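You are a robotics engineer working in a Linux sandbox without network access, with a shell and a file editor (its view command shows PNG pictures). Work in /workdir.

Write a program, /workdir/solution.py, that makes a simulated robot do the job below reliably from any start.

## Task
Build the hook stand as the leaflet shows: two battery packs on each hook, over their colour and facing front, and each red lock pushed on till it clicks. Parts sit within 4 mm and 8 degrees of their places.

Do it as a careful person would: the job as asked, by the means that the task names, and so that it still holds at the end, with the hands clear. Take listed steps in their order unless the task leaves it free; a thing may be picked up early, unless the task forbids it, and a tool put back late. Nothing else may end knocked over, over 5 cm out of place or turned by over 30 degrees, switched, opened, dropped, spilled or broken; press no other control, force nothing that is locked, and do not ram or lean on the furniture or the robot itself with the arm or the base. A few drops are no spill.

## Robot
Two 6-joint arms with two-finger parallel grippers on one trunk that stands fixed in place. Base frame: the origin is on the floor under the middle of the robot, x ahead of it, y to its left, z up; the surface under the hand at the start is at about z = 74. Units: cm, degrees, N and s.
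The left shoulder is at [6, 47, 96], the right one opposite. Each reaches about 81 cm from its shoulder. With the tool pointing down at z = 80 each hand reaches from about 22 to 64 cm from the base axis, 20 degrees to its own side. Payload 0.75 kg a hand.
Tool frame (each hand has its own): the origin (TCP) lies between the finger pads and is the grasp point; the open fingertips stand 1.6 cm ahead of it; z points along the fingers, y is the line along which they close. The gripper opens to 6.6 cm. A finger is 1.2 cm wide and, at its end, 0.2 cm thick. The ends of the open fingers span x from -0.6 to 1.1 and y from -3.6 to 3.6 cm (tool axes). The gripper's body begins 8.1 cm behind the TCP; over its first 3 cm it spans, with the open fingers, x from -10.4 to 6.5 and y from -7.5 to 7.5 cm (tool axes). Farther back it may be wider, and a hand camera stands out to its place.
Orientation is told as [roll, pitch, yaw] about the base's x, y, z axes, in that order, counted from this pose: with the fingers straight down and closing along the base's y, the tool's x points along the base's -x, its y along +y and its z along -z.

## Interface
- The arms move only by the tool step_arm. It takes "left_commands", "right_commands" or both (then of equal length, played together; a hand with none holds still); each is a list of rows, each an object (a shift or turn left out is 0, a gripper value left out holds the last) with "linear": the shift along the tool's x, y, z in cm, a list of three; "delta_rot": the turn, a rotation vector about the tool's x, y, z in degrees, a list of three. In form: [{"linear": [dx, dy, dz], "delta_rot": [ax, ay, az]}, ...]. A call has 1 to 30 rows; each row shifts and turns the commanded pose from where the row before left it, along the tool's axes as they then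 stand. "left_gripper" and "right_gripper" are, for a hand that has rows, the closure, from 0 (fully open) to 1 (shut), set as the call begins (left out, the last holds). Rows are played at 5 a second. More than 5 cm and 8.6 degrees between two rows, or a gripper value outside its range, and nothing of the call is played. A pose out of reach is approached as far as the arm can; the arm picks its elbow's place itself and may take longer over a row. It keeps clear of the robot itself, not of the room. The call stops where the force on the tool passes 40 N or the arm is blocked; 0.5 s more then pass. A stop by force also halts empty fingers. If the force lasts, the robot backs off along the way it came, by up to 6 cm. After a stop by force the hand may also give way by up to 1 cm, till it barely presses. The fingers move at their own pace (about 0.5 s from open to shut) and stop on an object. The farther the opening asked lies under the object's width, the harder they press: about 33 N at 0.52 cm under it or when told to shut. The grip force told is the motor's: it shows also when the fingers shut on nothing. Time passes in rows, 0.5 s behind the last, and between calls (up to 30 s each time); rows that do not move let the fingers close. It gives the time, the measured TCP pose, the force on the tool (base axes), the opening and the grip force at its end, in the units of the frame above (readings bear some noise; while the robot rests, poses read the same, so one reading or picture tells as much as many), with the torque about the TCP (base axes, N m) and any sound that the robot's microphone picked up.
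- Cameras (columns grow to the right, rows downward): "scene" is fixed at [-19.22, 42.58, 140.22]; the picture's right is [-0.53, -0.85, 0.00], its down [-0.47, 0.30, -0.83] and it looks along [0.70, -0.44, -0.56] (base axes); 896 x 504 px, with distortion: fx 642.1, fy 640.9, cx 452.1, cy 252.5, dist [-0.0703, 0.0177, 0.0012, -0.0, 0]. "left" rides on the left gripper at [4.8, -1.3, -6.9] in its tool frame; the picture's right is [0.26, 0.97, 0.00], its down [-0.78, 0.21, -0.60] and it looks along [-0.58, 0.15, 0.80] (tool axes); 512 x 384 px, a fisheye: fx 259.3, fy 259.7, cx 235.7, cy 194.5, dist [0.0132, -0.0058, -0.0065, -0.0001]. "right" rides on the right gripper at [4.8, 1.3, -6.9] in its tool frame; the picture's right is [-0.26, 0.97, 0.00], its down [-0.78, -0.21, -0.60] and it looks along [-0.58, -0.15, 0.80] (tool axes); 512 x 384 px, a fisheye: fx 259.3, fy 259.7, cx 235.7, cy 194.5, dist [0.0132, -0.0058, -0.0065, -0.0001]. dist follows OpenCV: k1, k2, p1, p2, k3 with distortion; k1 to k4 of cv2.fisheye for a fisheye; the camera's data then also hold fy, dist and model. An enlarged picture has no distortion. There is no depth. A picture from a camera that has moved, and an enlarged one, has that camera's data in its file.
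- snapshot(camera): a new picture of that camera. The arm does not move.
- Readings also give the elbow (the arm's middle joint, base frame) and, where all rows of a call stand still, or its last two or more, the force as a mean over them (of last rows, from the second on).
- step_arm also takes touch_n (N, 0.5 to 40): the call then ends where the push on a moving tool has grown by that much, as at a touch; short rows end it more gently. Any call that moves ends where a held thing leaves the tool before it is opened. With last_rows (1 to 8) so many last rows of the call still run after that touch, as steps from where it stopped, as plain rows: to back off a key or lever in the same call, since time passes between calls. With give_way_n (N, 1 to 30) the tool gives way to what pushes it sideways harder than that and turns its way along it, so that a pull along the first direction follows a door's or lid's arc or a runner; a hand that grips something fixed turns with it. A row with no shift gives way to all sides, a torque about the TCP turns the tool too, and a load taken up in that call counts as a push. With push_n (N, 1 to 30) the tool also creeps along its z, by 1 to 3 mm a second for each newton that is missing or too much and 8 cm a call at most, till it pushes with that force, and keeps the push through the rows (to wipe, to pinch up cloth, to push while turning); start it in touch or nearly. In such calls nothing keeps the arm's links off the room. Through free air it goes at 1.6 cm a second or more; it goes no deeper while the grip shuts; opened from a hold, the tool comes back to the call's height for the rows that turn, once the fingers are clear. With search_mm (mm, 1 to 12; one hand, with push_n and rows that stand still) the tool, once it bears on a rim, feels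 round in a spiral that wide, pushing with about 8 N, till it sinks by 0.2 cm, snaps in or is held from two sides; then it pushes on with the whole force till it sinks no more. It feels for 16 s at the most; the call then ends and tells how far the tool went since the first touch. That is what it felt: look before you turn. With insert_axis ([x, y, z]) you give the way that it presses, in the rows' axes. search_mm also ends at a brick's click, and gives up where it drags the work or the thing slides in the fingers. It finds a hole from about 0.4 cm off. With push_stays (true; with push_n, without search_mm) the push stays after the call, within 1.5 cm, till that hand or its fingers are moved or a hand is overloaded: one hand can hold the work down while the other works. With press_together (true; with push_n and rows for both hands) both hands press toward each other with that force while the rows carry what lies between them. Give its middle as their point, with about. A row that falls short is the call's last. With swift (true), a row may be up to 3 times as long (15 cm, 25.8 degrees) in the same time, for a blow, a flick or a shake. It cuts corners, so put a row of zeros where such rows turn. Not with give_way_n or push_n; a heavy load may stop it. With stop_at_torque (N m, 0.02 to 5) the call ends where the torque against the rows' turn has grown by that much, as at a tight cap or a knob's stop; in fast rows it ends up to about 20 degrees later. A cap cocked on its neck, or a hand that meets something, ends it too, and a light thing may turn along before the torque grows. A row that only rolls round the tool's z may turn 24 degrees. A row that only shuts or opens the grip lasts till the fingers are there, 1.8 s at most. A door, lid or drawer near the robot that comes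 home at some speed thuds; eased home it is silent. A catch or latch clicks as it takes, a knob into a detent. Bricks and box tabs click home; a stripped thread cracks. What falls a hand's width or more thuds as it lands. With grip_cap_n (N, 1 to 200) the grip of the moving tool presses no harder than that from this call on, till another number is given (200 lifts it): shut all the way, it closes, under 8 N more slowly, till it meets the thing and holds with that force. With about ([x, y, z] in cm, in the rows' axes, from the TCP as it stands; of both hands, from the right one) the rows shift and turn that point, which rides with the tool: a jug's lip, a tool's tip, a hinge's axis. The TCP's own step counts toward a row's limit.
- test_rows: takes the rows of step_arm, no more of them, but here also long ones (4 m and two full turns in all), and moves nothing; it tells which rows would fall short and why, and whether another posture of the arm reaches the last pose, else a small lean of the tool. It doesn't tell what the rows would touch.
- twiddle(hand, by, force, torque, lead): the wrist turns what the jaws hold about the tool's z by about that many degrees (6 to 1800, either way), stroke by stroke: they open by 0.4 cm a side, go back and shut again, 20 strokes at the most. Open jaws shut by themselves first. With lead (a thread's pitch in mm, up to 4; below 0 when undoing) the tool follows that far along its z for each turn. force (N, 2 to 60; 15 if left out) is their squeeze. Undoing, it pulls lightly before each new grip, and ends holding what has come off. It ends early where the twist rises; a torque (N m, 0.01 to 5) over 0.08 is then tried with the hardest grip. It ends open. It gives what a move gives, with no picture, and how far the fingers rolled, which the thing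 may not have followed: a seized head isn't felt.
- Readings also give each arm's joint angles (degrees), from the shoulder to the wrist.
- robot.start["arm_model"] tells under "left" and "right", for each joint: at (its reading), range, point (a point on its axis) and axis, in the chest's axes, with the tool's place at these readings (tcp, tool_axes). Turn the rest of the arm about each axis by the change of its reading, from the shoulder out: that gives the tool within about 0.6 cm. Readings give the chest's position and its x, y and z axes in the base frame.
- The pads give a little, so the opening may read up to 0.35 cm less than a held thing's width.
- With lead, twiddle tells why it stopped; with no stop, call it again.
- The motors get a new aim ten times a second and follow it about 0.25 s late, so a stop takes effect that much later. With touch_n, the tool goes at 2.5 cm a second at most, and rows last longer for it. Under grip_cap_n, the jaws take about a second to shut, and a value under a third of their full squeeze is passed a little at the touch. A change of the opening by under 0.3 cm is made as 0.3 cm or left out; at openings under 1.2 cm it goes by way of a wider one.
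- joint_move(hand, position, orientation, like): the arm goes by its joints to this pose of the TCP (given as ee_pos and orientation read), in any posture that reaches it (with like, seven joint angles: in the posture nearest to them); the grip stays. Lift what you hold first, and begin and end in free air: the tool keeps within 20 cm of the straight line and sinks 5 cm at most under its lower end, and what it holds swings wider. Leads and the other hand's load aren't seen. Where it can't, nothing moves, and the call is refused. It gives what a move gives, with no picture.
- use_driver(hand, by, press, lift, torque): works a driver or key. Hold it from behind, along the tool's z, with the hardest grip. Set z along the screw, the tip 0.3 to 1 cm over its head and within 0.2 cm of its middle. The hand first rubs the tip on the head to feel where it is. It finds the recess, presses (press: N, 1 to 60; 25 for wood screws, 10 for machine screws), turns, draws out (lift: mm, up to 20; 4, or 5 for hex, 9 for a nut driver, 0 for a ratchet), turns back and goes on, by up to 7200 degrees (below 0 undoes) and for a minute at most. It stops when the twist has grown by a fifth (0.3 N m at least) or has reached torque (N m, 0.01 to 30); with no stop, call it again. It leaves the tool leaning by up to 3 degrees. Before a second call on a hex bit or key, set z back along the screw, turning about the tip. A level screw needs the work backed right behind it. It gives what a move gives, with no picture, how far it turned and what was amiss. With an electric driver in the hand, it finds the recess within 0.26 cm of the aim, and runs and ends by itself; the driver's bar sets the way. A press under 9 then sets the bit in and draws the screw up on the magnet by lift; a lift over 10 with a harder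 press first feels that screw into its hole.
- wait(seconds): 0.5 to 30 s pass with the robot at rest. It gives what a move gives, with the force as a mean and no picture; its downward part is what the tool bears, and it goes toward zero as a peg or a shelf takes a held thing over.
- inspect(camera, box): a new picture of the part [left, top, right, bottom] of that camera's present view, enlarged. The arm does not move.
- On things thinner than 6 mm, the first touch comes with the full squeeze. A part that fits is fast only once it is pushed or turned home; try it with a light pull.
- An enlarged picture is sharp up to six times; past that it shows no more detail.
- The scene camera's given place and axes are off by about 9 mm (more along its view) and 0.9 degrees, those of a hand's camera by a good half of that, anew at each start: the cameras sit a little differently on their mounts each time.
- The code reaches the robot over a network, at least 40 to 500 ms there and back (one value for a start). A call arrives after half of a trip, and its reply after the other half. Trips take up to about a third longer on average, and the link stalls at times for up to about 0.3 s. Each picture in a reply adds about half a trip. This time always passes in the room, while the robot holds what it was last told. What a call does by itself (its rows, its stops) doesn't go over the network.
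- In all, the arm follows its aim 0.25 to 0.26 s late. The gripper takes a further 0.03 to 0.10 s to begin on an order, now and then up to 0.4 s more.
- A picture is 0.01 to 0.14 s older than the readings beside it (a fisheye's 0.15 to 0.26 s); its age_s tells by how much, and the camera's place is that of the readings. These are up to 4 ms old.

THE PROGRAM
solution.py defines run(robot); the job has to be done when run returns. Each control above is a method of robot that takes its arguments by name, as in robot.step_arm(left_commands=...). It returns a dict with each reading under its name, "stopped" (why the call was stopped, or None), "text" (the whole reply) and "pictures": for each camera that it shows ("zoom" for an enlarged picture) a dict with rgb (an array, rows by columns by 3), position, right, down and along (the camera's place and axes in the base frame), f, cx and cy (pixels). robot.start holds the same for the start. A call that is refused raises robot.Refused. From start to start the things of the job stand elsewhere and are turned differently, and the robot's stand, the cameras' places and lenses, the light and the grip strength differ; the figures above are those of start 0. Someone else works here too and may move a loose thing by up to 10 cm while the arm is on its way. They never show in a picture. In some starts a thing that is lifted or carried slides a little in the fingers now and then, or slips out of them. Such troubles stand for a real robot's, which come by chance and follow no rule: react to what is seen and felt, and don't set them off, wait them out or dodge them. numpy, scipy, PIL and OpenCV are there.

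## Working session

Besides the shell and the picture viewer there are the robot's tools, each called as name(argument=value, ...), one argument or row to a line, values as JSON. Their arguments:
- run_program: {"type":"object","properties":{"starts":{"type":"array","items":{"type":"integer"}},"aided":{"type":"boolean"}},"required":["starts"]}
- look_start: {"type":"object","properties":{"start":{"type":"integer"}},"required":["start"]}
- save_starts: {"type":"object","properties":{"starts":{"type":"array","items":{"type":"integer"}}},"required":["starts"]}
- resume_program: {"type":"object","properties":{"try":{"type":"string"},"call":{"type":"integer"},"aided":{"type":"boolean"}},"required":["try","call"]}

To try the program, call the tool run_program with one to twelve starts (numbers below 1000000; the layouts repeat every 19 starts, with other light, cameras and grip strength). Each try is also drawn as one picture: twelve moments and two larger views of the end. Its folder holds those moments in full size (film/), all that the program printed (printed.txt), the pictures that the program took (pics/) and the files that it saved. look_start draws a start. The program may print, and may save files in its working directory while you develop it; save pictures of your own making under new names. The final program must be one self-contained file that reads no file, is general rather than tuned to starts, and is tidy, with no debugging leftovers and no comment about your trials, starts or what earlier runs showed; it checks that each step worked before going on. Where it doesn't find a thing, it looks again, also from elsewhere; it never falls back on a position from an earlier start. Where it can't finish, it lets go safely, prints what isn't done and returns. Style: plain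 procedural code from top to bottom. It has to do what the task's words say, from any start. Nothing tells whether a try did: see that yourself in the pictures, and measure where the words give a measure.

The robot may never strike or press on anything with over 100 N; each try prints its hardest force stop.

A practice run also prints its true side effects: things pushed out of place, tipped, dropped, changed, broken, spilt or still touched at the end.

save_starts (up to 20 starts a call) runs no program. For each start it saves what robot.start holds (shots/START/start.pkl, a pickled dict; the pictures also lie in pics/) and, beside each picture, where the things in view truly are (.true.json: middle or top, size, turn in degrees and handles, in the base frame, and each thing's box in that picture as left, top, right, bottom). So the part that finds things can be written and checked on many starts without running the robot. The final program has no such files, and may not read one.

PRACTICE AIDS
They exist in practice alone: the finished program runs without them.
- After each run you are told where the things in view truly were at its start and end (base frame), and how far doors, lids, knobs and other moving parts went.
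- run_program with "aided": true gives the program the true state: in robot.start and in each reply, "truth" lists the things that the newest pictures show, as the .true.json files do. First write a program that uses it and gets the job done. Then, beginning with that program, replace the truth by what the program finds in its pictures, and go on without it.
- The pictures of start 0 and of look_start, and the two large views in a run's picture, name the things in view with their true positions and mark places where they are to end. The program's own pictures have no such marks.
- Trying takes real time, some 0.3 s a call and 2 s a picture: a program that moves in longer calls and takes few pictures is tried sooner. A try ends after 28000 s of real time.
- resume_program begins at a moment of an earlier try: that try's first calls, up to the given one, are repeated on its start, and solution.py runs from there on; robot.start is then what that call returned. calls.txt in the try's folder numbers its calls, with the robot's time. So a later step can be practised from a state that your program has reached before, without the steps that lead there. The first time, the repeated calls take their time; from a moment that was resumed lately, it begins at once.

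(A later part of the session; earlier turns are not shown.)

```bash
cd /workdir/src; cat a_base.py b_vision.py
```

```text
"""Builds the hook stand: crossbar, four hooks, two rounds of packs, four locks.

The program keeps one estimate (a Kalman filter) of the arms' joint errors, the cameras' mounts and
the poses of all parts, and corrects it by fitting the parts' outlines to enlarged pictures.  Each
part is looked at, picked, passed to the other hand if need be, measured in the fingers, fitted and
checked.  Units are cm and degrees; poses are 4 x 4 matrices; a twist is a turn followed by a shift.
"""
import itertools

import cv2
import numpy as np
from numpy.linalg import inv, norm, solve
from scipy.spatial import ConvexHull
from scipy.spatial.transform import Rotation


# ---------------------------------------------------------------- poses

def pose(at=(0, 0, 0), turn=(0, 0, 0)):
    """The pose (or array of poses) with this origin and this rotation vector."""
    at, turn = np.broadcast_arrays(np.asarray(at, float), np.asarray(turn, float))
    T = np.tile(np.eye(4), at.shape[:-1] + (1, 1))
    if turn.any():
        R = Rotation.from_rotvec(np.radians(turn).reshape(-1, 3)).as_matrix()
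        T[..., :3, :3] = R.reshape(at.shape[:-1] + (3, 3))
    T[..., :3, 3] = at
    return T


def spin(axis, angle):
    """A turn (or array of turns) about the axis 'x', 'y' or 'z'."""
    i, j = {'x': (1, 2), 'y': (2, 0), 'z': (0, 1)}[axis]
    angle = np.radians(angle)
    T = np.tile(np.eye(4), np.shape(angle) + (1, 1))
    T[..., i, i] = T[..., j, j] = np.cos(angle)
    T[..., j, i] = np.sin(angle)
    T[..., i, j] = -np.sin(angle)
    return T


def twist(T):
    turn = Rotation.from_matrix(T[..., :3, :3]).as_rotvec(degrees=True)
    return np.concatenate([turn, T[..., :3, 3]], axis=-1)


def untwist(d):
    return pose(d[..., 3:], d[..., :3])


def adjoint(T):
    """Takes a small twist in the frame T into the frame that T is given in."""
    A = np.kron(np.eye(2), T[:3, :3])
    A[3:, :3] = np.radians(np.cross(T[:3, 3], T[:3, :3].T).T)
    return A


def carry(T, points):
    return points @ np.swapaxes(T[..., :3, :3], -1, -2) + T[..., None, :3, 3]


def unit(v):
    return v / (norm(v, axis=-1, keepdims=True) + 1e-12)


def blend(A, B, step=2.5, angle=5.0):
    """Poses on the straight way from A (left out) to B."""
    d = twist(inv(A) @ B)
    n = int(max(norm(d[3:]) / step, norm(d[:3]) / angle)) + 1
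    return A @ untwist(np.outer(np.arange(1, n + 1) / n, d))


# ---------------------------------------------------------------- the arms

SIDE = {'left': 1, 'right': -1}
OTHER = {'left': 'right', 'right': 'left'}
SHOULDER = np.array([6.0, 47.0, 96.0])
UPPER_ARM, FOREARM, HAND, ELBOW_BEND = 30.58, 30.0, 19.98, 11.25
LOWEST = np.array([-60, -70, 23, -172, 10, -172])
HIGHEST = np.array([100, 68, 160, 172, 112, 172])
REST = np.array([5.0, -25, 120, 0, 70, 0])
TOOL_DOWN = np.diag([-1.0, 1, -1])
FULL_OPENING = 6.6


def arm_frames(hand, q):
    """Shoulder, elbow and tool poses for the six joint angles q (or an array of them)."""
    s = SIDE[hand]
    shoulder = pose(SHOULDER * [1, s, 1]) @ spin('z', -s * q[..., 0]) @ spin('y', q[..., 1] + ELBOW_BEND)
    elbow = shoulder @ pose((0, 0, UPPER_ARM)) @ spin('y', q[..., 2] - ELBOW_BEND)
    wrist = spin('z', -s * q[..., 3]) @ spin('y', q[..., 4]) @ spin('z', -s * q[..., 5])
    return shoulder, elbow, elbow @ pose((0, 0, FOREARM)) @ wrist @ pose((0, 0, HAND))


def forward(hand, q):
    return arm_frames(hand, q)[2]


def inverse(hand, T):
    """Joint angles for the tool pose T; out of reach, the elbow comes out straight."""
    s = SIDE[hand]
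    x, y, z = np.moveaxis(T[..., :3, 3] - HAND * T[..., :3, 2] - SHOULDER * [1, s, 1], -1, 0)
    cosine = (x * x + y * y + z * z - UPPER_ARM ** 2 - FOREARM ** 2) / (2 * UPPER_ARM * FOREARM)
    bend = np.arccos(np.clip(cosine, -1, 1))
    lean = np.arctan2(np.hypot(x, y), z) - np.arctan2(FOREARM * np.sin(bend), UPPER_ARM + FOREARM * np.cos(bend))
    waist = np.arctan2(y, x)
    M = spin('y', -np.degrees(lean + bend)) @ spin('z', -np.degrees(waist)) @ T
    q = [-s * waist, lean, bend, -s * np.arctan2(M[..., 1, 2], M[..., 0, 2]),
         np.arccos(np.clip(M[..., 2, 2], -1, 1)), -s * np.arctan2(M[..., 2, 1], -M[..., 2, 0])]
    return np.degrees(np.stack(q, -1)) + [0, -ELBOW_BEND, ELBOW_BEND, 0, 0, 0]


def screws(hand, q):
    """The tool's twist, in its own frame, for one degree of each joint (a column each)."""
    return twist(inv(forward(hand, q)) @ forward(hand, q + np.eye(6) * 0.01)).T / 0.01


def gravity_torque(hand, q):
    """The arm's own weight on each joint, in N m."""
    _, elbow, tool = arm_frames(hand, q + np.vstack([np.zeros(6), np.eye(6) * 0.01]))
    energy = 0.0981 * (0.75 * elbow[:, 2, 3] + (0.35 * tool @ [0, 0, -HAND, 1] + 0.9 * tool @ [-1.5, 0, -11.5, 1])[:, 2])
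    return (energy[0] - energy[1:]) / np.radians(0.01)


# ---------------------------------------------------------------- shapes, made of convex solids

COLOURS = {
    'vague': (0.4, 0.4, 0.4), 'table': (0.62, 0.50, 0.33), 'board': (0.62, 0.60, 0.52), 'wood': (0.55, 0.40, 0.22),
    'dark': (0.20, 0.21, 0.23), 'black': (0.10, 0.10, 0.10), 'white': (0.72, 0.74, 0.75), 'steel': (0.45, 0.47, 0.52),
    'wire': (0.45, 0.47, 0.52), 'red': (0.65, 0.12, 0.12), 'teal': (0.15, 0.42, 0.47), 'orange': (0.75, 0.35, 0.12),
    'purple': (0.35, 0.18, 0.52), 'green': (0.28, 0.52, 0.16)}
MATERIALS = list(COLOURS)
VAGUE, TABLE = 0, 1     # these two hide and obstruct, but their edges are not used
EDGE_ERROR = np.array([{'wire': 0.06, 'steel': 0.03}.get(material, 0.02) for material in MATERIALS])
MOST_PLANES = 14


def span(half, middle=0.0):
    return middle - half, middle + half


def box(*axes):
    """All combinations of the values given for each axis: from three spans, the corners of a box."""
    return np.array(list(itertools.product(*map(np.atleast_1d, axes))), float)


def capped(x, y, z, cx, cy, cz):
    """A box with its top edges chamfered."""
    return np.vstack([box(x, y, (z[0], z[1] - cz)), box((x[0] + cx, x[1] - cx), (y[0] + cy, y[1] - cy), z[1])])


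def lathe(rings, sides):
    """A round solid along x, from (x, radius) pairs."""
    a = np.arange(sides) * 2 * np.pi / sides
    return np.vstack([np.c_[np.full(sides, x), r * np.cos(a), r * np.sin(a)] for x, r in rings])


def make_shape(solids, spacing=0.5):
    """Edges (for outlines), planes (for rays and clearances) and sample points of (material, corners) solids."""
    edges, planes, points = [], [], []
    for k, (_, corners) in enumerate(solids):
        hull = ConvexHull(corners)
        faces, face_of = np.unique(hull.equations.round(6), axis=0, return_inverse=True)
        face_of = face_of.ravel()
        for t, triangle in enumerate(hull.simplices):
            for c, neighbour in enumerate(hull.neighbors[t]):
                n1, n2 = faces[face_of[t], :3], faces[face_of[neighbour], :3]
                if face_of[t] < face_of[neighbour] and n1 @ n2 < 0.99999:
                    a, b = corners[np.delete(triangle, c)]
                    edges.append(np.r_[a, b, n1, n2, k])
                    points.append(np.linspace(a, b, int(norm(b - a) / spacing) + 2))
        if len(faces) > MOST_PLANES:
            normals = np.vstack([lathe([(0, 1)], MOST_PLANES - 2), (1, 0, 0), (-1, 0, 0)])
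            faces = np.c_[normals, -(corners @ normals.T).max(0)]
        planes.append(np.resize(faces, (MOST_PLANES, 4)))
        grid = box(*[np.linspace(lo, hi, int((hi - lo) / (2 * spacing)) + 2) for lo, hi in zip(corners.min(0), corners.max(0))])
        points.append(grid[(grid @ faces[:, :3].T + faces[:, 3]).max(1) < 1e-4])
    edges, points, planes = np.array(edges), np.vstack(points), np.array(planes)
    a, b, n1, n2, solid = *np.split(edges[:, :12], 4, axis=1), edges[:, 12].astype(int)
    crease = np.array([solids[k][0] == 'steel' for k in solid])
    for beside in (0.08 * n1 - 0.04 * n2, 0.08 * n2 - 0.04 * n1):
        crease &= ((planes[..., :3] @ ((a + b) / 2 + beside).T + planes[..., 3:]).max(1) > 0).all(0)
    return {'a': a, 'b': b, 'n1': n1, 'n2': n2, 'solid': solid, 'crease': crease, 'planes': planes,
            'corners': np.array([box(*zip(c.min(0), c.max(0))) for _, c in solids]),
            'material': np.array([MATERIALS.index(m) for m, _ in solids]),
            'points': points[np.unique(np.round(points / (0.6 * spacing)), axis=0, return_index=True)[1]]}


def resting_turns(shape):
    """Poses that lay a shape, centred, on the ground z = 0 with one face of its hull each; and those faces' areas."""
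    points = shape['points']
    hull = ConvexHull(points)
    corners = points[hull.simplices]
    faces, face_of = np.unique(hull.equations.round(4), axis=0, return_inverse=True)
    areas = np.bincount(face_of.ravel(), norm(np.cross(corners[:, 1] - corners[:, 0], corners[:, 2] - corners[:, 0]), axis=1))
    best = np.argsort(-areas)[:12]
    axes = unit(np.cross(faces[best, :3], (0, 0, -1)) + [1e-6, 0, 0])
    turns = pose(turn=axes * np.degrees(np.arccos(np.clip(-faces[best, 2:3], -1, 1))))
    turned = carry(turns, points)
    return pose(-np.c_[turned[..., :2].mean(1), turned[..., 2].min(1)]) @ turns, areas[best]


# The gripper, in the tool's frame; a finger's y counts from its pad.
FINGER_SECTIONS = [box((-0.15, 0.86), (0, 0.13), 1.6), box((-1.9, 1.81), (0.49, 2.28), -3.2),
                   box((-2.8, 2.95), (0.55, 2.85), -4.6), box((-3.1, 2.95), (0.6, 2.9), -7.7)]
FINGER_SOLIDS = [(m, np.vstack(FINGER_SECTIONS[k:k + 2])) for k, m in enumerate(('black', 'vague', 'vague'))]
FINGER = {s: make_shape([(m, corners * [1, s, 1]) for m, corners in FINGER_SOLIDS], 0.6) for s in (1, -1)}
PALM = {hand: make_shape([('vague', box((-2.6, 2.2), span(7.6), (-10.8, -7.7))),
                          ('vague', box((2.2, 6.7), span(1.1, -1.5 * s), (-9.9, -7.6))),
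                          ('vague', box((-11.2, -2.6), span(2.7), (-14.6, -9.6))),
                          ('vague', box(span(3.0), span(3.0), (-23, -10.8)))], 0.9) for hand, s in SIDE.items()}
LINK = make_shape([('vague', box(span(3.0), span(3.0), (-2, 29)))], 2.0)
TRUNK = make_shape([('vague', box((-15, 17.5), span(65), (75, 83.5)))]
                   + [('vague', box(span(8, 6), span(8, 47 * s), (83, 99))) for s in (1, -1)], 20)

# The kit.  Its frame lies on the board, x away from the robot; the leaflet gives the order of the colours.
LABELS = {'teal': 11.1, 'orange': 3.7, 'purple': -3.7, 'green': -11.1}
PACK_SLOTS = [(-18.5, 22.3, 'purple'), (-18.5, 39.5, 'orange'), (-7.5, 22.3, 'teal'), (-7.5, 39.5, 'green'),
              (-7.5, 30.9, 'purple'), (3.5, 22.3, 'green'), (3.5, 30.9, 'orange'), (3.5, 39.5, 'teal')]
RACK_PLACES = [-22.2 - 5.8 * k for k in range(4)]
BOARD_TOP = 74.8
BAR_SEAT, NOTCH_FLOOR, PEG_TIP = 14.55, 2.52, -9.0
PEG = pose((0, 0, -1.595), (0, 1.15, 0))      # a hook's peg runs along the -x of this frame
HOLE_MIDDLE, HANG_POINT = 3.38, 3.83


def finger_pair(width):
    return make_shape([(m, (corners + [0, width / 2, 0]) * [1, s, 1]) for s in (1, -1) for m, corners in FINGER_SOLIDS], 5)


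def kit_solids():
    solids = [('table', box((-29.3, 50), (-100, 60), (-4, -0.8))),
              ('board', box((-24.4, 9.45), span(42.95), (-0.8, 0))),
              ('wood', box(span(0.48, 3.5), (-42, -20), (0, 5.45))),
              ('vague', np.vstack([box((14, 38), (-26, 33), -0.8), box((23.5, 30), (-26, 33), 30)]))]
    for s in (1, -1):
        solids += [('vague', box(span(0.3, x + s * 1.2), span(1.9, y), (0, 2))) for x, y, _ in PACK_SLOTS]
        solids += [('vague', box(span(0.8, -13.5), span(0.2, y + s * 1.15), (0, 0.3))) for y in RACK_PLACES]
        solids += [('vague', box(span(0.25, -20 + s * 0.85), span(1, y), (0, 1))) for y in (12, -12)]
    return solids


def stand_solids():
    solids = [('dark', box((-12.43, 4.5), span(16.98), (0, 0.6)))]
    solids += [(colour, box(span(1.38, -10.67), span(2.98, y), (0.3, 0.61))) for colour, y in LABELS.items()]
    for s in (1, -1):
        post = [box(span(1), (14.6, 16.8), (0.3, BAR_SEAT)), capped(span(0.65), (16.2, 16.8), (12, 16.68), 0, 0.15, 0.22)]
        post += [capped((0.55, 1), (14.6, 16.8), (12, 16.68), 0.15, 0.15, 0.22) * [t, 1, 1] for t in (1, -1)]
        solids += [('dark', corners * [1, s, 1]) for corners in post]
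    return solids


def bar_solids():
    ends = np.r_[-16.1, np.ravel([span(1.32, y) for y in sorted(LABELS.values())]), 16.1].reshape(-1, 2)
    teeth = [('white', capped(span(0.5), y, (2.2, 3.1), 0.18, 0.18, 0.35)) for y in ends]
    return [('white', box(span(0.5), span(16.1), (0, NOTCH_FLOOR)))] + teeth


def hook_solids():
    y = span(1.2)
    peg = carry(PEG, lathe([(PEG_TIP, 0.11), (PEG_TIP + 0.25, 0.203), (-0.7, 0.203)], 12))
    clip = box((-0.88, -0.55), y, (-2.29, 0.1)), box((0.53, 0.81), y, (-1.9, 0.1)), box((-0.88, 0.81), y, (0, 0.28))
    return [('steel', corners) for corners in clip] + [('wire', peg)]


def pack_solids(colour):
    x = span(0.125)
    card = [box(x, span(2.8), (-4.75, 2.88)), box(x, span(2.8), (4.11, 4.75))]
    card += [np.vstack([box(x, (1.32, 2.8), 2.88), box(x, (0, 2.8), 4.11)]) * [1, s, 1] for s in (1, -1)]
    return [(colour, corners) for corners in card] + [('vague', box(span(0.85), span(2.25), (-4.3, 1.3)))]


def lock_solids():
    return [('red', lathe([(-1, 0.72), (-0.82, 0.9), (0.9, 0.9), (1, 0.8)], 20))]


def scenery(bodies):
    """The solids of (name, shape, pose) bodies as one table."""
    corners = np.vstack([carry(T, shape['corners']) for _, shape, T in bodies])
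    return {'planes': np.vstack([shape['planes'] @ inv(T) for _, shape, T in bodies]),
            'low': corners.min(1), 'high': corners.max(1),
            'material': np.concatenate([shape['material'] for _, shape, _ in bodies]),
            'owner': np.concatenate([[name] * len(shape['planes']) for name, shape, _ in bodies])}


def cast(scene, eye, rays, skip=None):
    """For the rays eye + t * ray: t at the first hit and the solid hit (-1: none); skip is a solid for each ray."""
    rays = np.where(np.abs(rays) < 1e-9, 1e-9, rays)
    t0, t1 = (scene['low'] - eye) / rays[:, None], (scene['high'] - eye) / rays[:, None]
    near = np.maximum(np.minimum(t0, t1).max(2), 0) < np.maximum(t0, t1).min(2)
    if skip is not None:
        near[np.arange(len(rays)), skip] = False
    r, s = np.nonzero(near)
    slope = np.einsum('npk,nk->np', scene['planes'][s, :, :3], rays[r])
    t = -(scene['planes'] @ np.r_[eye, 1])[s] / np.where(slope == 0, 1e-12, slope)
    enter, leave = np.where(slope < 0, t, -np.inf).max(1), np.where(slope < 0, np.inf, t).min(1)
    hits = np.full(near.shape, np.inf)
    hits[r, s] = np.where((enter > 0) & (enter < leave), enter, np.inf)
    first = hits.min(1)
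    return first, np.where(np.isfinite(first), hits.argmin(1), -1)


def clearance(scene, points, margin=0.0, most=2.0):
    """For each set of points (sets x points x 3), its least distance from the scenery, less the points' margins."""
    least = np.full(len(points), most)
    margin = np.broadcast_to(margin, points.shape[1])
    far = most + margin.max()
    low, high = points.min(1)[:, None] - far, points.max(1)[:, None] + far
< truncated lines 308-416 >
... covariance(node, (0.05, 0.05, 3, 0.6, 0.6, 0.01), (0, 0, 0))
    spread = {'kit': (1, 1, 5, 0.6, 0.6, 0.05), 'stand': (1, 1, 0.3, 0.05, 0.2, 0.6), 'crossbar': (3, 3, 3, 0.1, 0.4, 0.4)}
    return covariance(node, spread.get(node['parent'], (3, 3, 5, 0.5, 0.1, 0.1)), (0, 0, 0))


def attach(w, name, parent):
    """From now on the thing moves with another parent."""
    node = w['nodes'][name]
    T, H = relative(w, name, parent)
    F = np.eye(len(w['P']))
    F[node['slot']] = H
    w['P'] = F @ w['P'] @ F.T
    node.update(parent=parent, T=T)


def put(w, name, parent, T, spread):
    """Forgets what was known of a thing's pose and sets it anew."""
    node = w['nodes'][name]
    w['P'][node['slot']] = 0
    w['P'][:, node['slot']] = 0
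    node.update(parent=parent, T=T)
    loosen(w, name, spread)


def gripper_bodies(hand, T, width):
    return [(hand, FINGER[s], T @ pose((0, s * width / 2, 0))) for s in (1, -1)] + [(hand, PALM[hand], T)]


def arm_bodies(w, hand):
    arm = w['nodes'][hand]
    shoulder, elbow, _ = arm_frames(hand, arm['q'] + arm['zero'])
    return gripper_bodies(hand, where(w, hand), arm['width']) + [(hand, LINK, shoulder), (hand, LINK, elbow)]


def is_lost(w, name):
    return name is not None and (w['nodes'][name].get('lost', False) or is_lost(w, w['nodes'][name]['parent']))


def thing_bodies(w, leave_out=()):
    return [(name, node['shape'], where(w, name)) for name, node in w['nodes'].items()
            if 'shape' in node and not is_lost(w, name) and name not in leave_out]


def all_bodies(w):
    return thing_bodies(w) + arm_bodies(w, 'left') + arm_bodies(w, 'right')


# ---------------------------------------------------------------- fitting outlines to pictures

def tint(rgb):
    """Two colour ratios and the (played down) brightness, all as logarithms."""
    log = np.log(rgb + np.float32(0.04))
    return np.stack([log[..., 0] - log[..., 1], log[..., 2] - log[..., 1], 0.35 * log.mean(-1)], -1)


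TINTS = tint(np.array(list(COLOURS.values())))


def project(picture, points):
    return points[..., :2] / np.maximum(points[..., 2:], 1e-3) * picture['f'] + picture['centre']


def pixels(image, at):
    at = at.astype(np.float32)
    return cv2.remap(image, at[..., 0], at[..., 1], cv2.INTER_LINEAR, borderMode=cv2.BORDER_REPLICATE)


def outline(picture, camera, scene, body, spacing):
    """Points on a body's visible outline, with outward normals (camera frame), expected contrast and likely error."""
    name, shape, T = body
    M = inv(camera) @ T
    a, b = carry(M, shape['a']), carry(M, shape['b'])
    n1, n2 = shape['n1'] @ M[:3, :3].T, shape['n2'] @ M[:3, :3].T
    facing1, facing2 = (n1 * unit(a)).sum(1), (n2 * unit(a)).sum(1)
    crease = shape['crease'] & (np.maximum(facing1, facing2) < -0.15)
    good = ((facing1 * facing2 < 0) | crease) & (shape['material'][shape['solid']] > TABLE)
    (height, width), f, (cx, cy) = picture['image'].shape[:2], picture['f'], picture['centre']
    start, end = np.zeros(len(a)), np.ones(len(a))
    for border in ((f, 0, cx - 4), (-f, 0, width - 5 - cx), (0, f, cy - 4), (0, -f, height - 5 - cy)):
        da, db = a @ border, b @ border
        crossing = da / np.where(da == db, 1e-9, da - db)
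        good &= (da > 0) | (db > 0)
        start = np.where(da < 0, np.maximum(start, crossing), start)
        end = np.where(db < 0, np.minimum(end, crossing), end)
    edge = np.nonzero(good & (end > start))[0]
    a, b = (a + start[:, None] * (b - a))[edge], (a + end[:, None] * (b - a))[edge]
    lengths = norm(project(picture, a) - project(picture, b), axis=1)
    total = np.floor(np.cumsum(lengths) / np.clip(lengths.sum() / 45, 5, spacing) + 0.5).astype(int)
    count = np.diff(total, prepend=0)
    k = np.repeat(np.arange(len(edge)), count)
    if not len(k):
        return None
    a, b, edge = a[k], b[k], edge[k]
    u = (np.arange(len(k)) - (total - count)[k] + 0.5) / count[k]
    X = a + (u * a[:, 2] / (u * a[:, 2] + (1 - u) * b[:, 2]))[:, None] * (b - a)
    N = unit(np.cross(a, b))
    N *= np.sign((N * (n1 + n2)[edge]).sum(1))[:, None]
    beside = X + np.maximum(1.5 * X[:, 2:] / f, 0.04) * N
    own = (scene['owner'] == name).argmax() + shape['solid'][edge]
    t, hit = cast(scene, camera[:3, 3], np.vstack([X, beside]) @ camera[:3, :3].T, np.r_[own, own])
    gap = (t.reshape(2, -1) - 1) * norm(X, axis=1)
    material, behind = scene['material'][own], np.where(hit < 0, VAGUE, scene['material'][hit])[len(X):]
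    keep = (gap[0] > -0.03) & (gap[1] > -0.3) & ((behind != material) | crease[edge])
    if not keep.any():
        return None
    contrast = unit(TINTS[material] - TINTS[behind]) * ((behind != VAGUE) & ~crease[edge])[:, None]
    return X[keep], N[keep], contrast[keep], EDGE_ERROR[material[keep], None]


def edges_near(picture, X, N, contrast, reach):
    """Along each outline point's normal: the distances (pixels) and merits of the five best edges within reach."""
    stride = 1 + reach // 45
    image = picture['image'] if stride == 1 else cv2.GaussianBlur(picture['image'], (0, 0), 0.7 * stride)
    at, normal = project(picture, X), unit(N[:, :2]) * stride
    d = np.arange(-(reach // stride) - 3, reach // stride + 4)
    line = at[:, None] + d[:, None] * normal[:, None]
    profile = np.mean([pixels(image, line + s * (normal[:, None, ::-1] * [1, -1])) for s in (-3, -1, 1, 3)], 0)
    inside, outside = (profile[:, :-4] + profile[:, 1:-3]) / 2, (profile[:, 3:-1] + profile[:, 4:]) / 2
    step = norm((inside - outside) @ np.float32([[1, 0, 0.2], [-1, -1, 0.2], [0, 1, 0.2]]), axis=2)
    before, here, after = step[:, :-2], step[:, 1:-1], step[:, 2:]
    peak = (here > before) & (here >= after)
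    distance = d[3:-3] + peak * 0.5 * (before - after) / np.minimum(before + after - 2 * here, -1e-9)
    change = (tint(inside) - tint(outside))[:, 1:-1]
    strength = (change ** 2).sum(2)
    agreement = np.where(contrast.any(1)[:, None], (unit(change) * contrast[:, None]).sum(2), 0.5)
    merit = peak * strength / (strength + 0.05 ** 2) * np.clip(0.4 + 0.8 * agreement, 0.1, 1)
    best = np.argsort(-merit, 1)[:, :5]
    return stride * np.take_along_axis(distance, best, 1), np.take_along_axis(merit, best, 1)


def edge_matches(view, move, root, search, reach):
    """For a view of a group that is moved by so much: its outline points' rows of the fit, or None if it is hidden."""
    picture, camera, group, others = view
    T = group[0][2]
    bodies = [(name, shape, T @ move @ inv(T) @ B) for name, shape, B in group]
    scene = scenery(bodies + others)
    found = [o for o in (outline(picture, camera, scene, body, picture['spacing']) for body in bodies) if o]
    if sum(len(o[0]) for o in found) < 8:
        return None
    X, N, contrast, error = map(np.vstack, zip(*found))
    M, scale = inv(T @ move) @ camera, picture['f'] / X[:, 2] / norm(N[:, :2], axis=1)
    gradient = (N * scale[:, None]) @ M[:3, :3].T
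    J = np.c_[np.radians(np.cross(carry(M, X), gradient)), gradient]
    reach = int(np.clip(reach or search * np.percentile(norm(J @ root, axis=1), 80) + 4, 5, 160))
    distance, merit = edges_near(picture, X, N, contrast, reach + int(2 * np.max(error[:, 0] * scale)))
    alike = ((N @ N.T > 0.9) & (norm(X[:, None] - X, axis=2) < 4)).sum(1)
    return {'J': J, 'distance': distance, 'merit': merit, 'error': error[:, 0] * scale, 'alike': alike,
            'reach': np.full(len(X), reach)}


def fit(views, prior, start=np.zeros(6), search=3.0):
    """Moves a rigid group of bodies onto the edges in some pictures.

    A view is (picture, camera's pose, the group, other bodies); the prior is the covariance of the group's twists
    against each view's camera.  Returns those twists, the information that the edges give on them, the number of
    outline points and the share of them that lie on an edge; or None if too little of the group is in view.
    """
    moves, root = untwist(np.tile(start, (len(views), 1))), np.linalg.cholesky(prior)
    blocks, unity = np.split(np.eye(len(prior)), len(views)), np.eye(len(prior))
    random = np.random.default_rng(0)
    reaches = [None] * len(views)
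    for attempt in range(6):
        rows = [edge_matches(view, move, block @ root, search, reach) for view, move, block, reach in zip(views, moves, blocks, reaches)]
        if not any(rows):
            return None
        J = np.vstack([row['J'] @ block for row, block in zip(rows, blocks) if row])
        distance, merit, error, alike, reach = (np.concatenate([row[key] for row in rows if row])
                                                for key in ('distance', 'merit', 'error', 'alike', 'reach'))
        W, share, sharp = J @ root, np.minimum((3 / alike) ** 0.5, 1), np.maximum(0.8 * error, 1.2)
        so_far = solve(root, twist(moves).ravel())
        x = random.normal(size=(min(reach.max() ** 2 // 4, 300), len(prior)))
        x *= min(np.median(reach / norm(W, axis=1)) / 4, 1) if attempt else search / 3
        x[0] = 0
        for blur in np.geomspace(np.maximum(reach / 5, 1.25 * sharp), sharp, 4 if reach.max() < 8 else 12):
            miss = distance - (x @ W.T)[..., None]
            match = merit * np.exp(-0.5 * (miss / blur[:, None]) ** 2)
            total = match.sum(2) + 0.15
            best = np.argsort(((x + so_far) ** 2).sum(1) - np.log(total) @ share)[:max(len(x) // 2, 3)]
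            x, miss, match, total = x[best], miss[best], match[best], total[best]
            inlier, off = match.sum(2) / total, (match * miss).sum(2) / total
            weight, pull = inlier * share / (2 * blur ** 2), off * share / (2 * blur ** 2)
            step = solve((W.T * weight[:, None]) @ W + unity, (pull @ W - x - so_far)[..., None])[..., 0]
            x = x + step
        moves = moves @ untwist((root @ x[0]).reshape(-1, 6))
        if reach.max() == 5 and np.abs(W @ x[0]).max() < 2.5:
            break
        reaches = [row and row['reach'][0] / 2.5 or 5 for row in rows]
    found, trust = twist(moves).ravel(), 1 / (3 + alike * error ** 2)
    information = (J.T * inlier[0] * trust) @ J
    pull = information @ (found - root @ step[0]) + (off[0] * trust) @ J
    likely = solve(root, solve(information + inv(prior), pull))
    return {'twist': found.reshape(-1, 6), 'information': information, 'pull': pull, 'surprise': likely @ likely,
            'points': len(J), 'support': inlier[0] @ share / share.sum() / 0.87}


def measure(w, pictures, names, least_support=0.55, suspect=False):
    """Fits the named things, as one rigid group, to the pictures, and corrects the estimate if they are there.

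    A suspect thing that fits badly is also tried as if it had slid or been nudged.
    """
    bodies = all_bodies(w)
    if names[0] in SIDE:
        group = [(names[0], finger_pair(w['nodes'][names[0]]['width']), where(w, names[0]))]
    else:
        group = [body for name in names for body in bodies if body[0] == name]
    others = [body for body in bodies if body[0] not in names]
    views = [(picture, where(w, picture['camera']), group, others) for picture in pictures]
    H = np.vstack([relative(w, names[0], picture['camera'])[1] for picture in pictures])
    radius = np.clip(np.ptp(group[0][1]['points'], axis=0).max() / 2, 1, 25)
    floor = np.diag(np.tile(np.repeat([np.degrees(0.03 / radius), 0.03], 3), len(views)) ** 2) * len(names) ** 0.5
    prior = H @ w['P'] @ H.T + floor
    result = fit(views, prior)
    if suspect and result and result['points'] > 12 and (result['support'] < 0.85 or result['surprise'] > 14):
        slack, slot = mishap(w, names[0]), w['nodes'][names[0]]['slot']
        wide = prior + np.kron(np.ones((len(views), len(views))), slack)
        best, needed = None, max(result['support'] + (0.08 if result['surprise'] < 14 else 0), 0.72)
        starts = np.random.default_rng(0).multivariate_normal(np.zeros(6), slack, 12 if needed < 0.86 else 0)
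        for start in [result['twist'][0], *starts]:
            moved = fit(views, wide, start, 1.5)
            if moved and moved['support'] > needed and moved['points'] > 0.7 * result['points']:
                best, needed = moved, moved['support'] + 0.02
                if needed > 0.9:
                    break
        if best:
            w['P'][slot, slot] += slack
            result = dict(best, jumped=True)
    if result and result['support'] >= least_support:
        floor = floor + np.diag(np.repeat(0.06 * norm(result['twist'].reshape(-1, 3), axis=1), 3) ** 2)
        soften = inv(np.eye(len(H)) + result['information'] @ floor)
        correct(w, H, soften @ result['information'], soften @ result['pull'])
    return result


def lens_pixels(lens, points):
    """Where points (camera frame) lie in a camera's plain picture."""
    off_axis = norm(points[:, :2], axis=1, keepdims=True)
    angle = np.arctan2(off_axis, points[:, 2:])
    if lens['model'] != 'fisheye':
        angle = np.tan(np.minimum(angle, 1.0))
    return unit(points[:, :2]) * angle * (1 + lens['dist'][0] * angle ** 2) * lens['f'] + [lens['cx'], lens['cy']]


def take_picture(w, eye, points=None):
    """An enlarged picture of these points (base frame), or of all that the camera sees."""
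    camera = eye + ' camera'
    lens = w['nodes'][camera]['lens']
    size = np.array(lens['rgb'].shape[1::-1])
    low, high = (np.zeros(2), size) if eye == 'scene' else (np.array([40, 0]), np.array([430, 330]))
    if points is not None:
        points = carry(inv(where(w, camera)), points)
        at = np.clip(lens_pixels(lens, points), low, high)
        margin = 6 + lens['f'] / norm(points, axis=1).mean()
        middle, half = (at.min(0) + at.max(0)) / 2, max(np.ptp(at, axis=0).max() / 2 + margin, 45)
        low, high = np.maximum(middle - half, low), np.minimum(middle + half, high)
    reply = w['robot'].inspect(camera=eye, box=[int(v) for v in (*low, *high)])
    zoom = reply['pictures']['zoom']
    if 'left_ee_pos' in reply:
        take_readings(w, reply)
    return {'camera': camera, 'f': zoom['f'], 'centre': np.array([zoom['cx'], zoom['cy']]) - 0.25,
            'image': cv2.GaussianBlur(zoom['rgb'].astype(np.float32) / 255, (0, 0), 0.8),
            'spacing': 7 if points is None else 10}


def observe(w, pictures, suspects=()):
    """Corrects the estimate by all things in pictures that were taken together; returns each one's support."""
    things = [body[0] for body in thing_bodies(w)]
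    for picture in pictures:
        T, H = relative(w, 'kit', picture['camera'])
        if np.sqrt(np.trace((H @ w['P'] @ H.T)[3:, 3:])) / norm(T[:3, 3]) * picture['f'] > 6:
            measure(w, [picture], [name for name in things if w['nodes'][name]['parent'] not in SIDE], 0.45)
    support = {}
    for name in sorted(things, key=lambda n: (n not in ('stand', 'kit'), n in suspects)):
        result = measure(w, pictures, [name], suspect=name in suspects or name == 'stand')
        if result:
            support[name] = result['support']
    return support
```

```bash
cd /workdir/src; sed -n 300,330p a_base.py; sed -n 1,102p b_vision.py
```

```text
def clearance(scene, points, margin=0.0, most=2.0):
    """For each set of points (sets x points x 3), its least distance from the scenery, less the points' margins."""
    least = np.full(len(points), most)
    margin = np.broadcast_to(margin, points.shape[1])
    far = most + margin.max()
    low, high = points.min(1)[:, None] - far, points.max(1)[:, None] + far
    near = ((low < scene['high']) & (high > scene['low'])).all(2)
    for s in np.nonzero(near.any(0))[0]:
        sets = np.nonzero(near[:, s])[0]
        inside = True
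        for k in range(3):
            inside = inside & (np.abs(points[sets, :, k] - (scene['low'][s, k] + scene['high'][s, k]) / 2)
                               < far + (scene['high'][s, k] - scene['low'][s, k]) / 2)
        i, j = np.nonzero(inside)
        gaps = (scene['planes'][s, :, :3] @ points[sets[i], j].T + scene['planes'][s, :, 3:]).max(0)
        np.minimum.at(least, sets[i], gaps - margin[j])
    return least


# ---------------------------------------------------------------- the estimate
#
# w['nodes'] is a tree of frames.  Each node has six errors in the filter, whose covariance is w['P']:
# for an arm its joints' zero errors, for a camera or a thing a twist in its own frame.

def tool_reading(reply, hand):
    T = pose(reply[hand + '_ee_pos'])
    T[:3, :3] = Rotation.from_euler('xyz', reply[hand + '_orientation'], degrees=True).as_matrix() @ TOOL_DOWN
    return T


def camera_reading(picture):
    T = pose(picture['position'])
    T[:3, :3] = Rotation.from_matrix(np.c_[picture['right'], picture['down'], picture['along']]).as_matrix()
    return T


def take_readings(w, reply):
    w['heard'] += str(reply.get('heard', ''))
    for hand in SIDE:
        arm = w['nodes'][hand]
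        arm['tool'] = tool_reading(reply, hand)
        arm['width'] = reply[hand + '_gripper_width']
        before = arm.get('q')
        arm['q'] = np.delete(reply[hand + '_joint angles'], 2)
        if before is not None:
            travel = np.minimum(np.abs(arm['q'] - before).sum() / 60, 1)
            w['P'][arm['slot'], arm['slot']] += travel * np.diag([0.04, 0.04, 0.04, 0.08, 0.08, 0.08]) ** 2
        exact = inverse(hand, arm['tool'])
        if np.abs(exact - arm['q']).max() < 0.4:
            arm['q'] = exact


def add_node(w, name, spread, **fields):
    n = len(w['P'])
    w['P'] = np.pad(w['P'], (0, 6))
    w['P'][n:, n:] = np.diag(np.square(spread))
    w['nodes'][name] = dict(fields, slot=slice(n, n + 6))


def frame(w, name):
    """A node's pose in the base frame, and how that pose's twist (in base axes) follows from the filter's errors."""
    if name is None:
        return np.eye(4), np.zeros((6, len(w['P'])))
    node = w['nodes'][name]
    T, J = frame(w, node['parent'])
    if name in SIDE:
        T = forward(name, node['q'] + node['zero']) @ inv(forward(name, node['q'])) @ node['tool']
        J[:, node['slot']] = adjoint(T) @ screws(name, node['q'] + node['zero'])
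    else:
        T = T @ node['T']
        J[:, node['slot']] = adjoint(T)
    return T, J


def where(w, name, seen_from=None):
    return inv(frame(w, seen_from)[0]) @ frame(w, name)[0]


def relative(w, name, seen_from):
    """The pose of a node in another's frame, and how its twist (in its own axes) follows from the filter's errors."""
    (A, JA), (B, JB) = frame(w, seen_from), frame(w, name)
    return inv(A) @ B, adjoint(inv(B)) @ (JB - JA)


def correct(w, H, information, pull):
    """Kalman update by a measurement of H @ errors, given as its information matrix and vector."""
    gain = w['P'] @ H.T @ inv(np.eye(len(H)) + information @ H @ w['P'] @ H.T)
    errors = gain @ pull
    w['P'] -= gain @ information @ H @ w['P']
    w['P'] = (w['P'] + w['P'].T) / 2
    for name, node in w['nodes'].items():
        if name in SIDE:
            node['zero'] = node['zero'] + errors[node['slot']]
        else:
            node['T'] = node['T'] @ untwist(errors[node['slot']])


def covariance(node, spread, about):
    """Of a thing that moves by this spread in its parent's axes, turning about a point of its own."""
    A = adjoint(pose(about) @ inv(pose(-node['T'][:3, 3]) @ node['T']))
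    return A @ np.diag(np.square(spread)) @ A.T


def loosen(w, name, spread, about=(0, 0, 0)):
    node = w['nodes'][name]
    w['P'][node['slot'], node['slot']] += covariance(node, spread, about)


def mishap(w, name):
    """The covariance of a thing's pose after a slide in the fingers or a nudge."""
    node = w['nodes'][name]
    if node['parent'] in SIDE:
        return covariance(node, (3, 9, 3, 0.5, 0.05, 0.5), w['nodes'][node['parent']]['grasp']['point'])
    if name == 'stand':
        return covariance(node, (0.05, 0.05, 3, 0.6, 0.6, 0.01), (0, 0, 0))
    spread = {'kit': (1, 1, 5, 0.6, 0.6, 0.05), 'stand': (1, 1, 0.3, 0.05, 0.2, 0.6), 'crossbar': (3, 3, 3, 0.1, 0.4, 0.4)}
    return covariance(node, spread.get(node['parent'], (3, 3, 5, 0.5, 0.1, 0.1)), (0, 0, 0))
```

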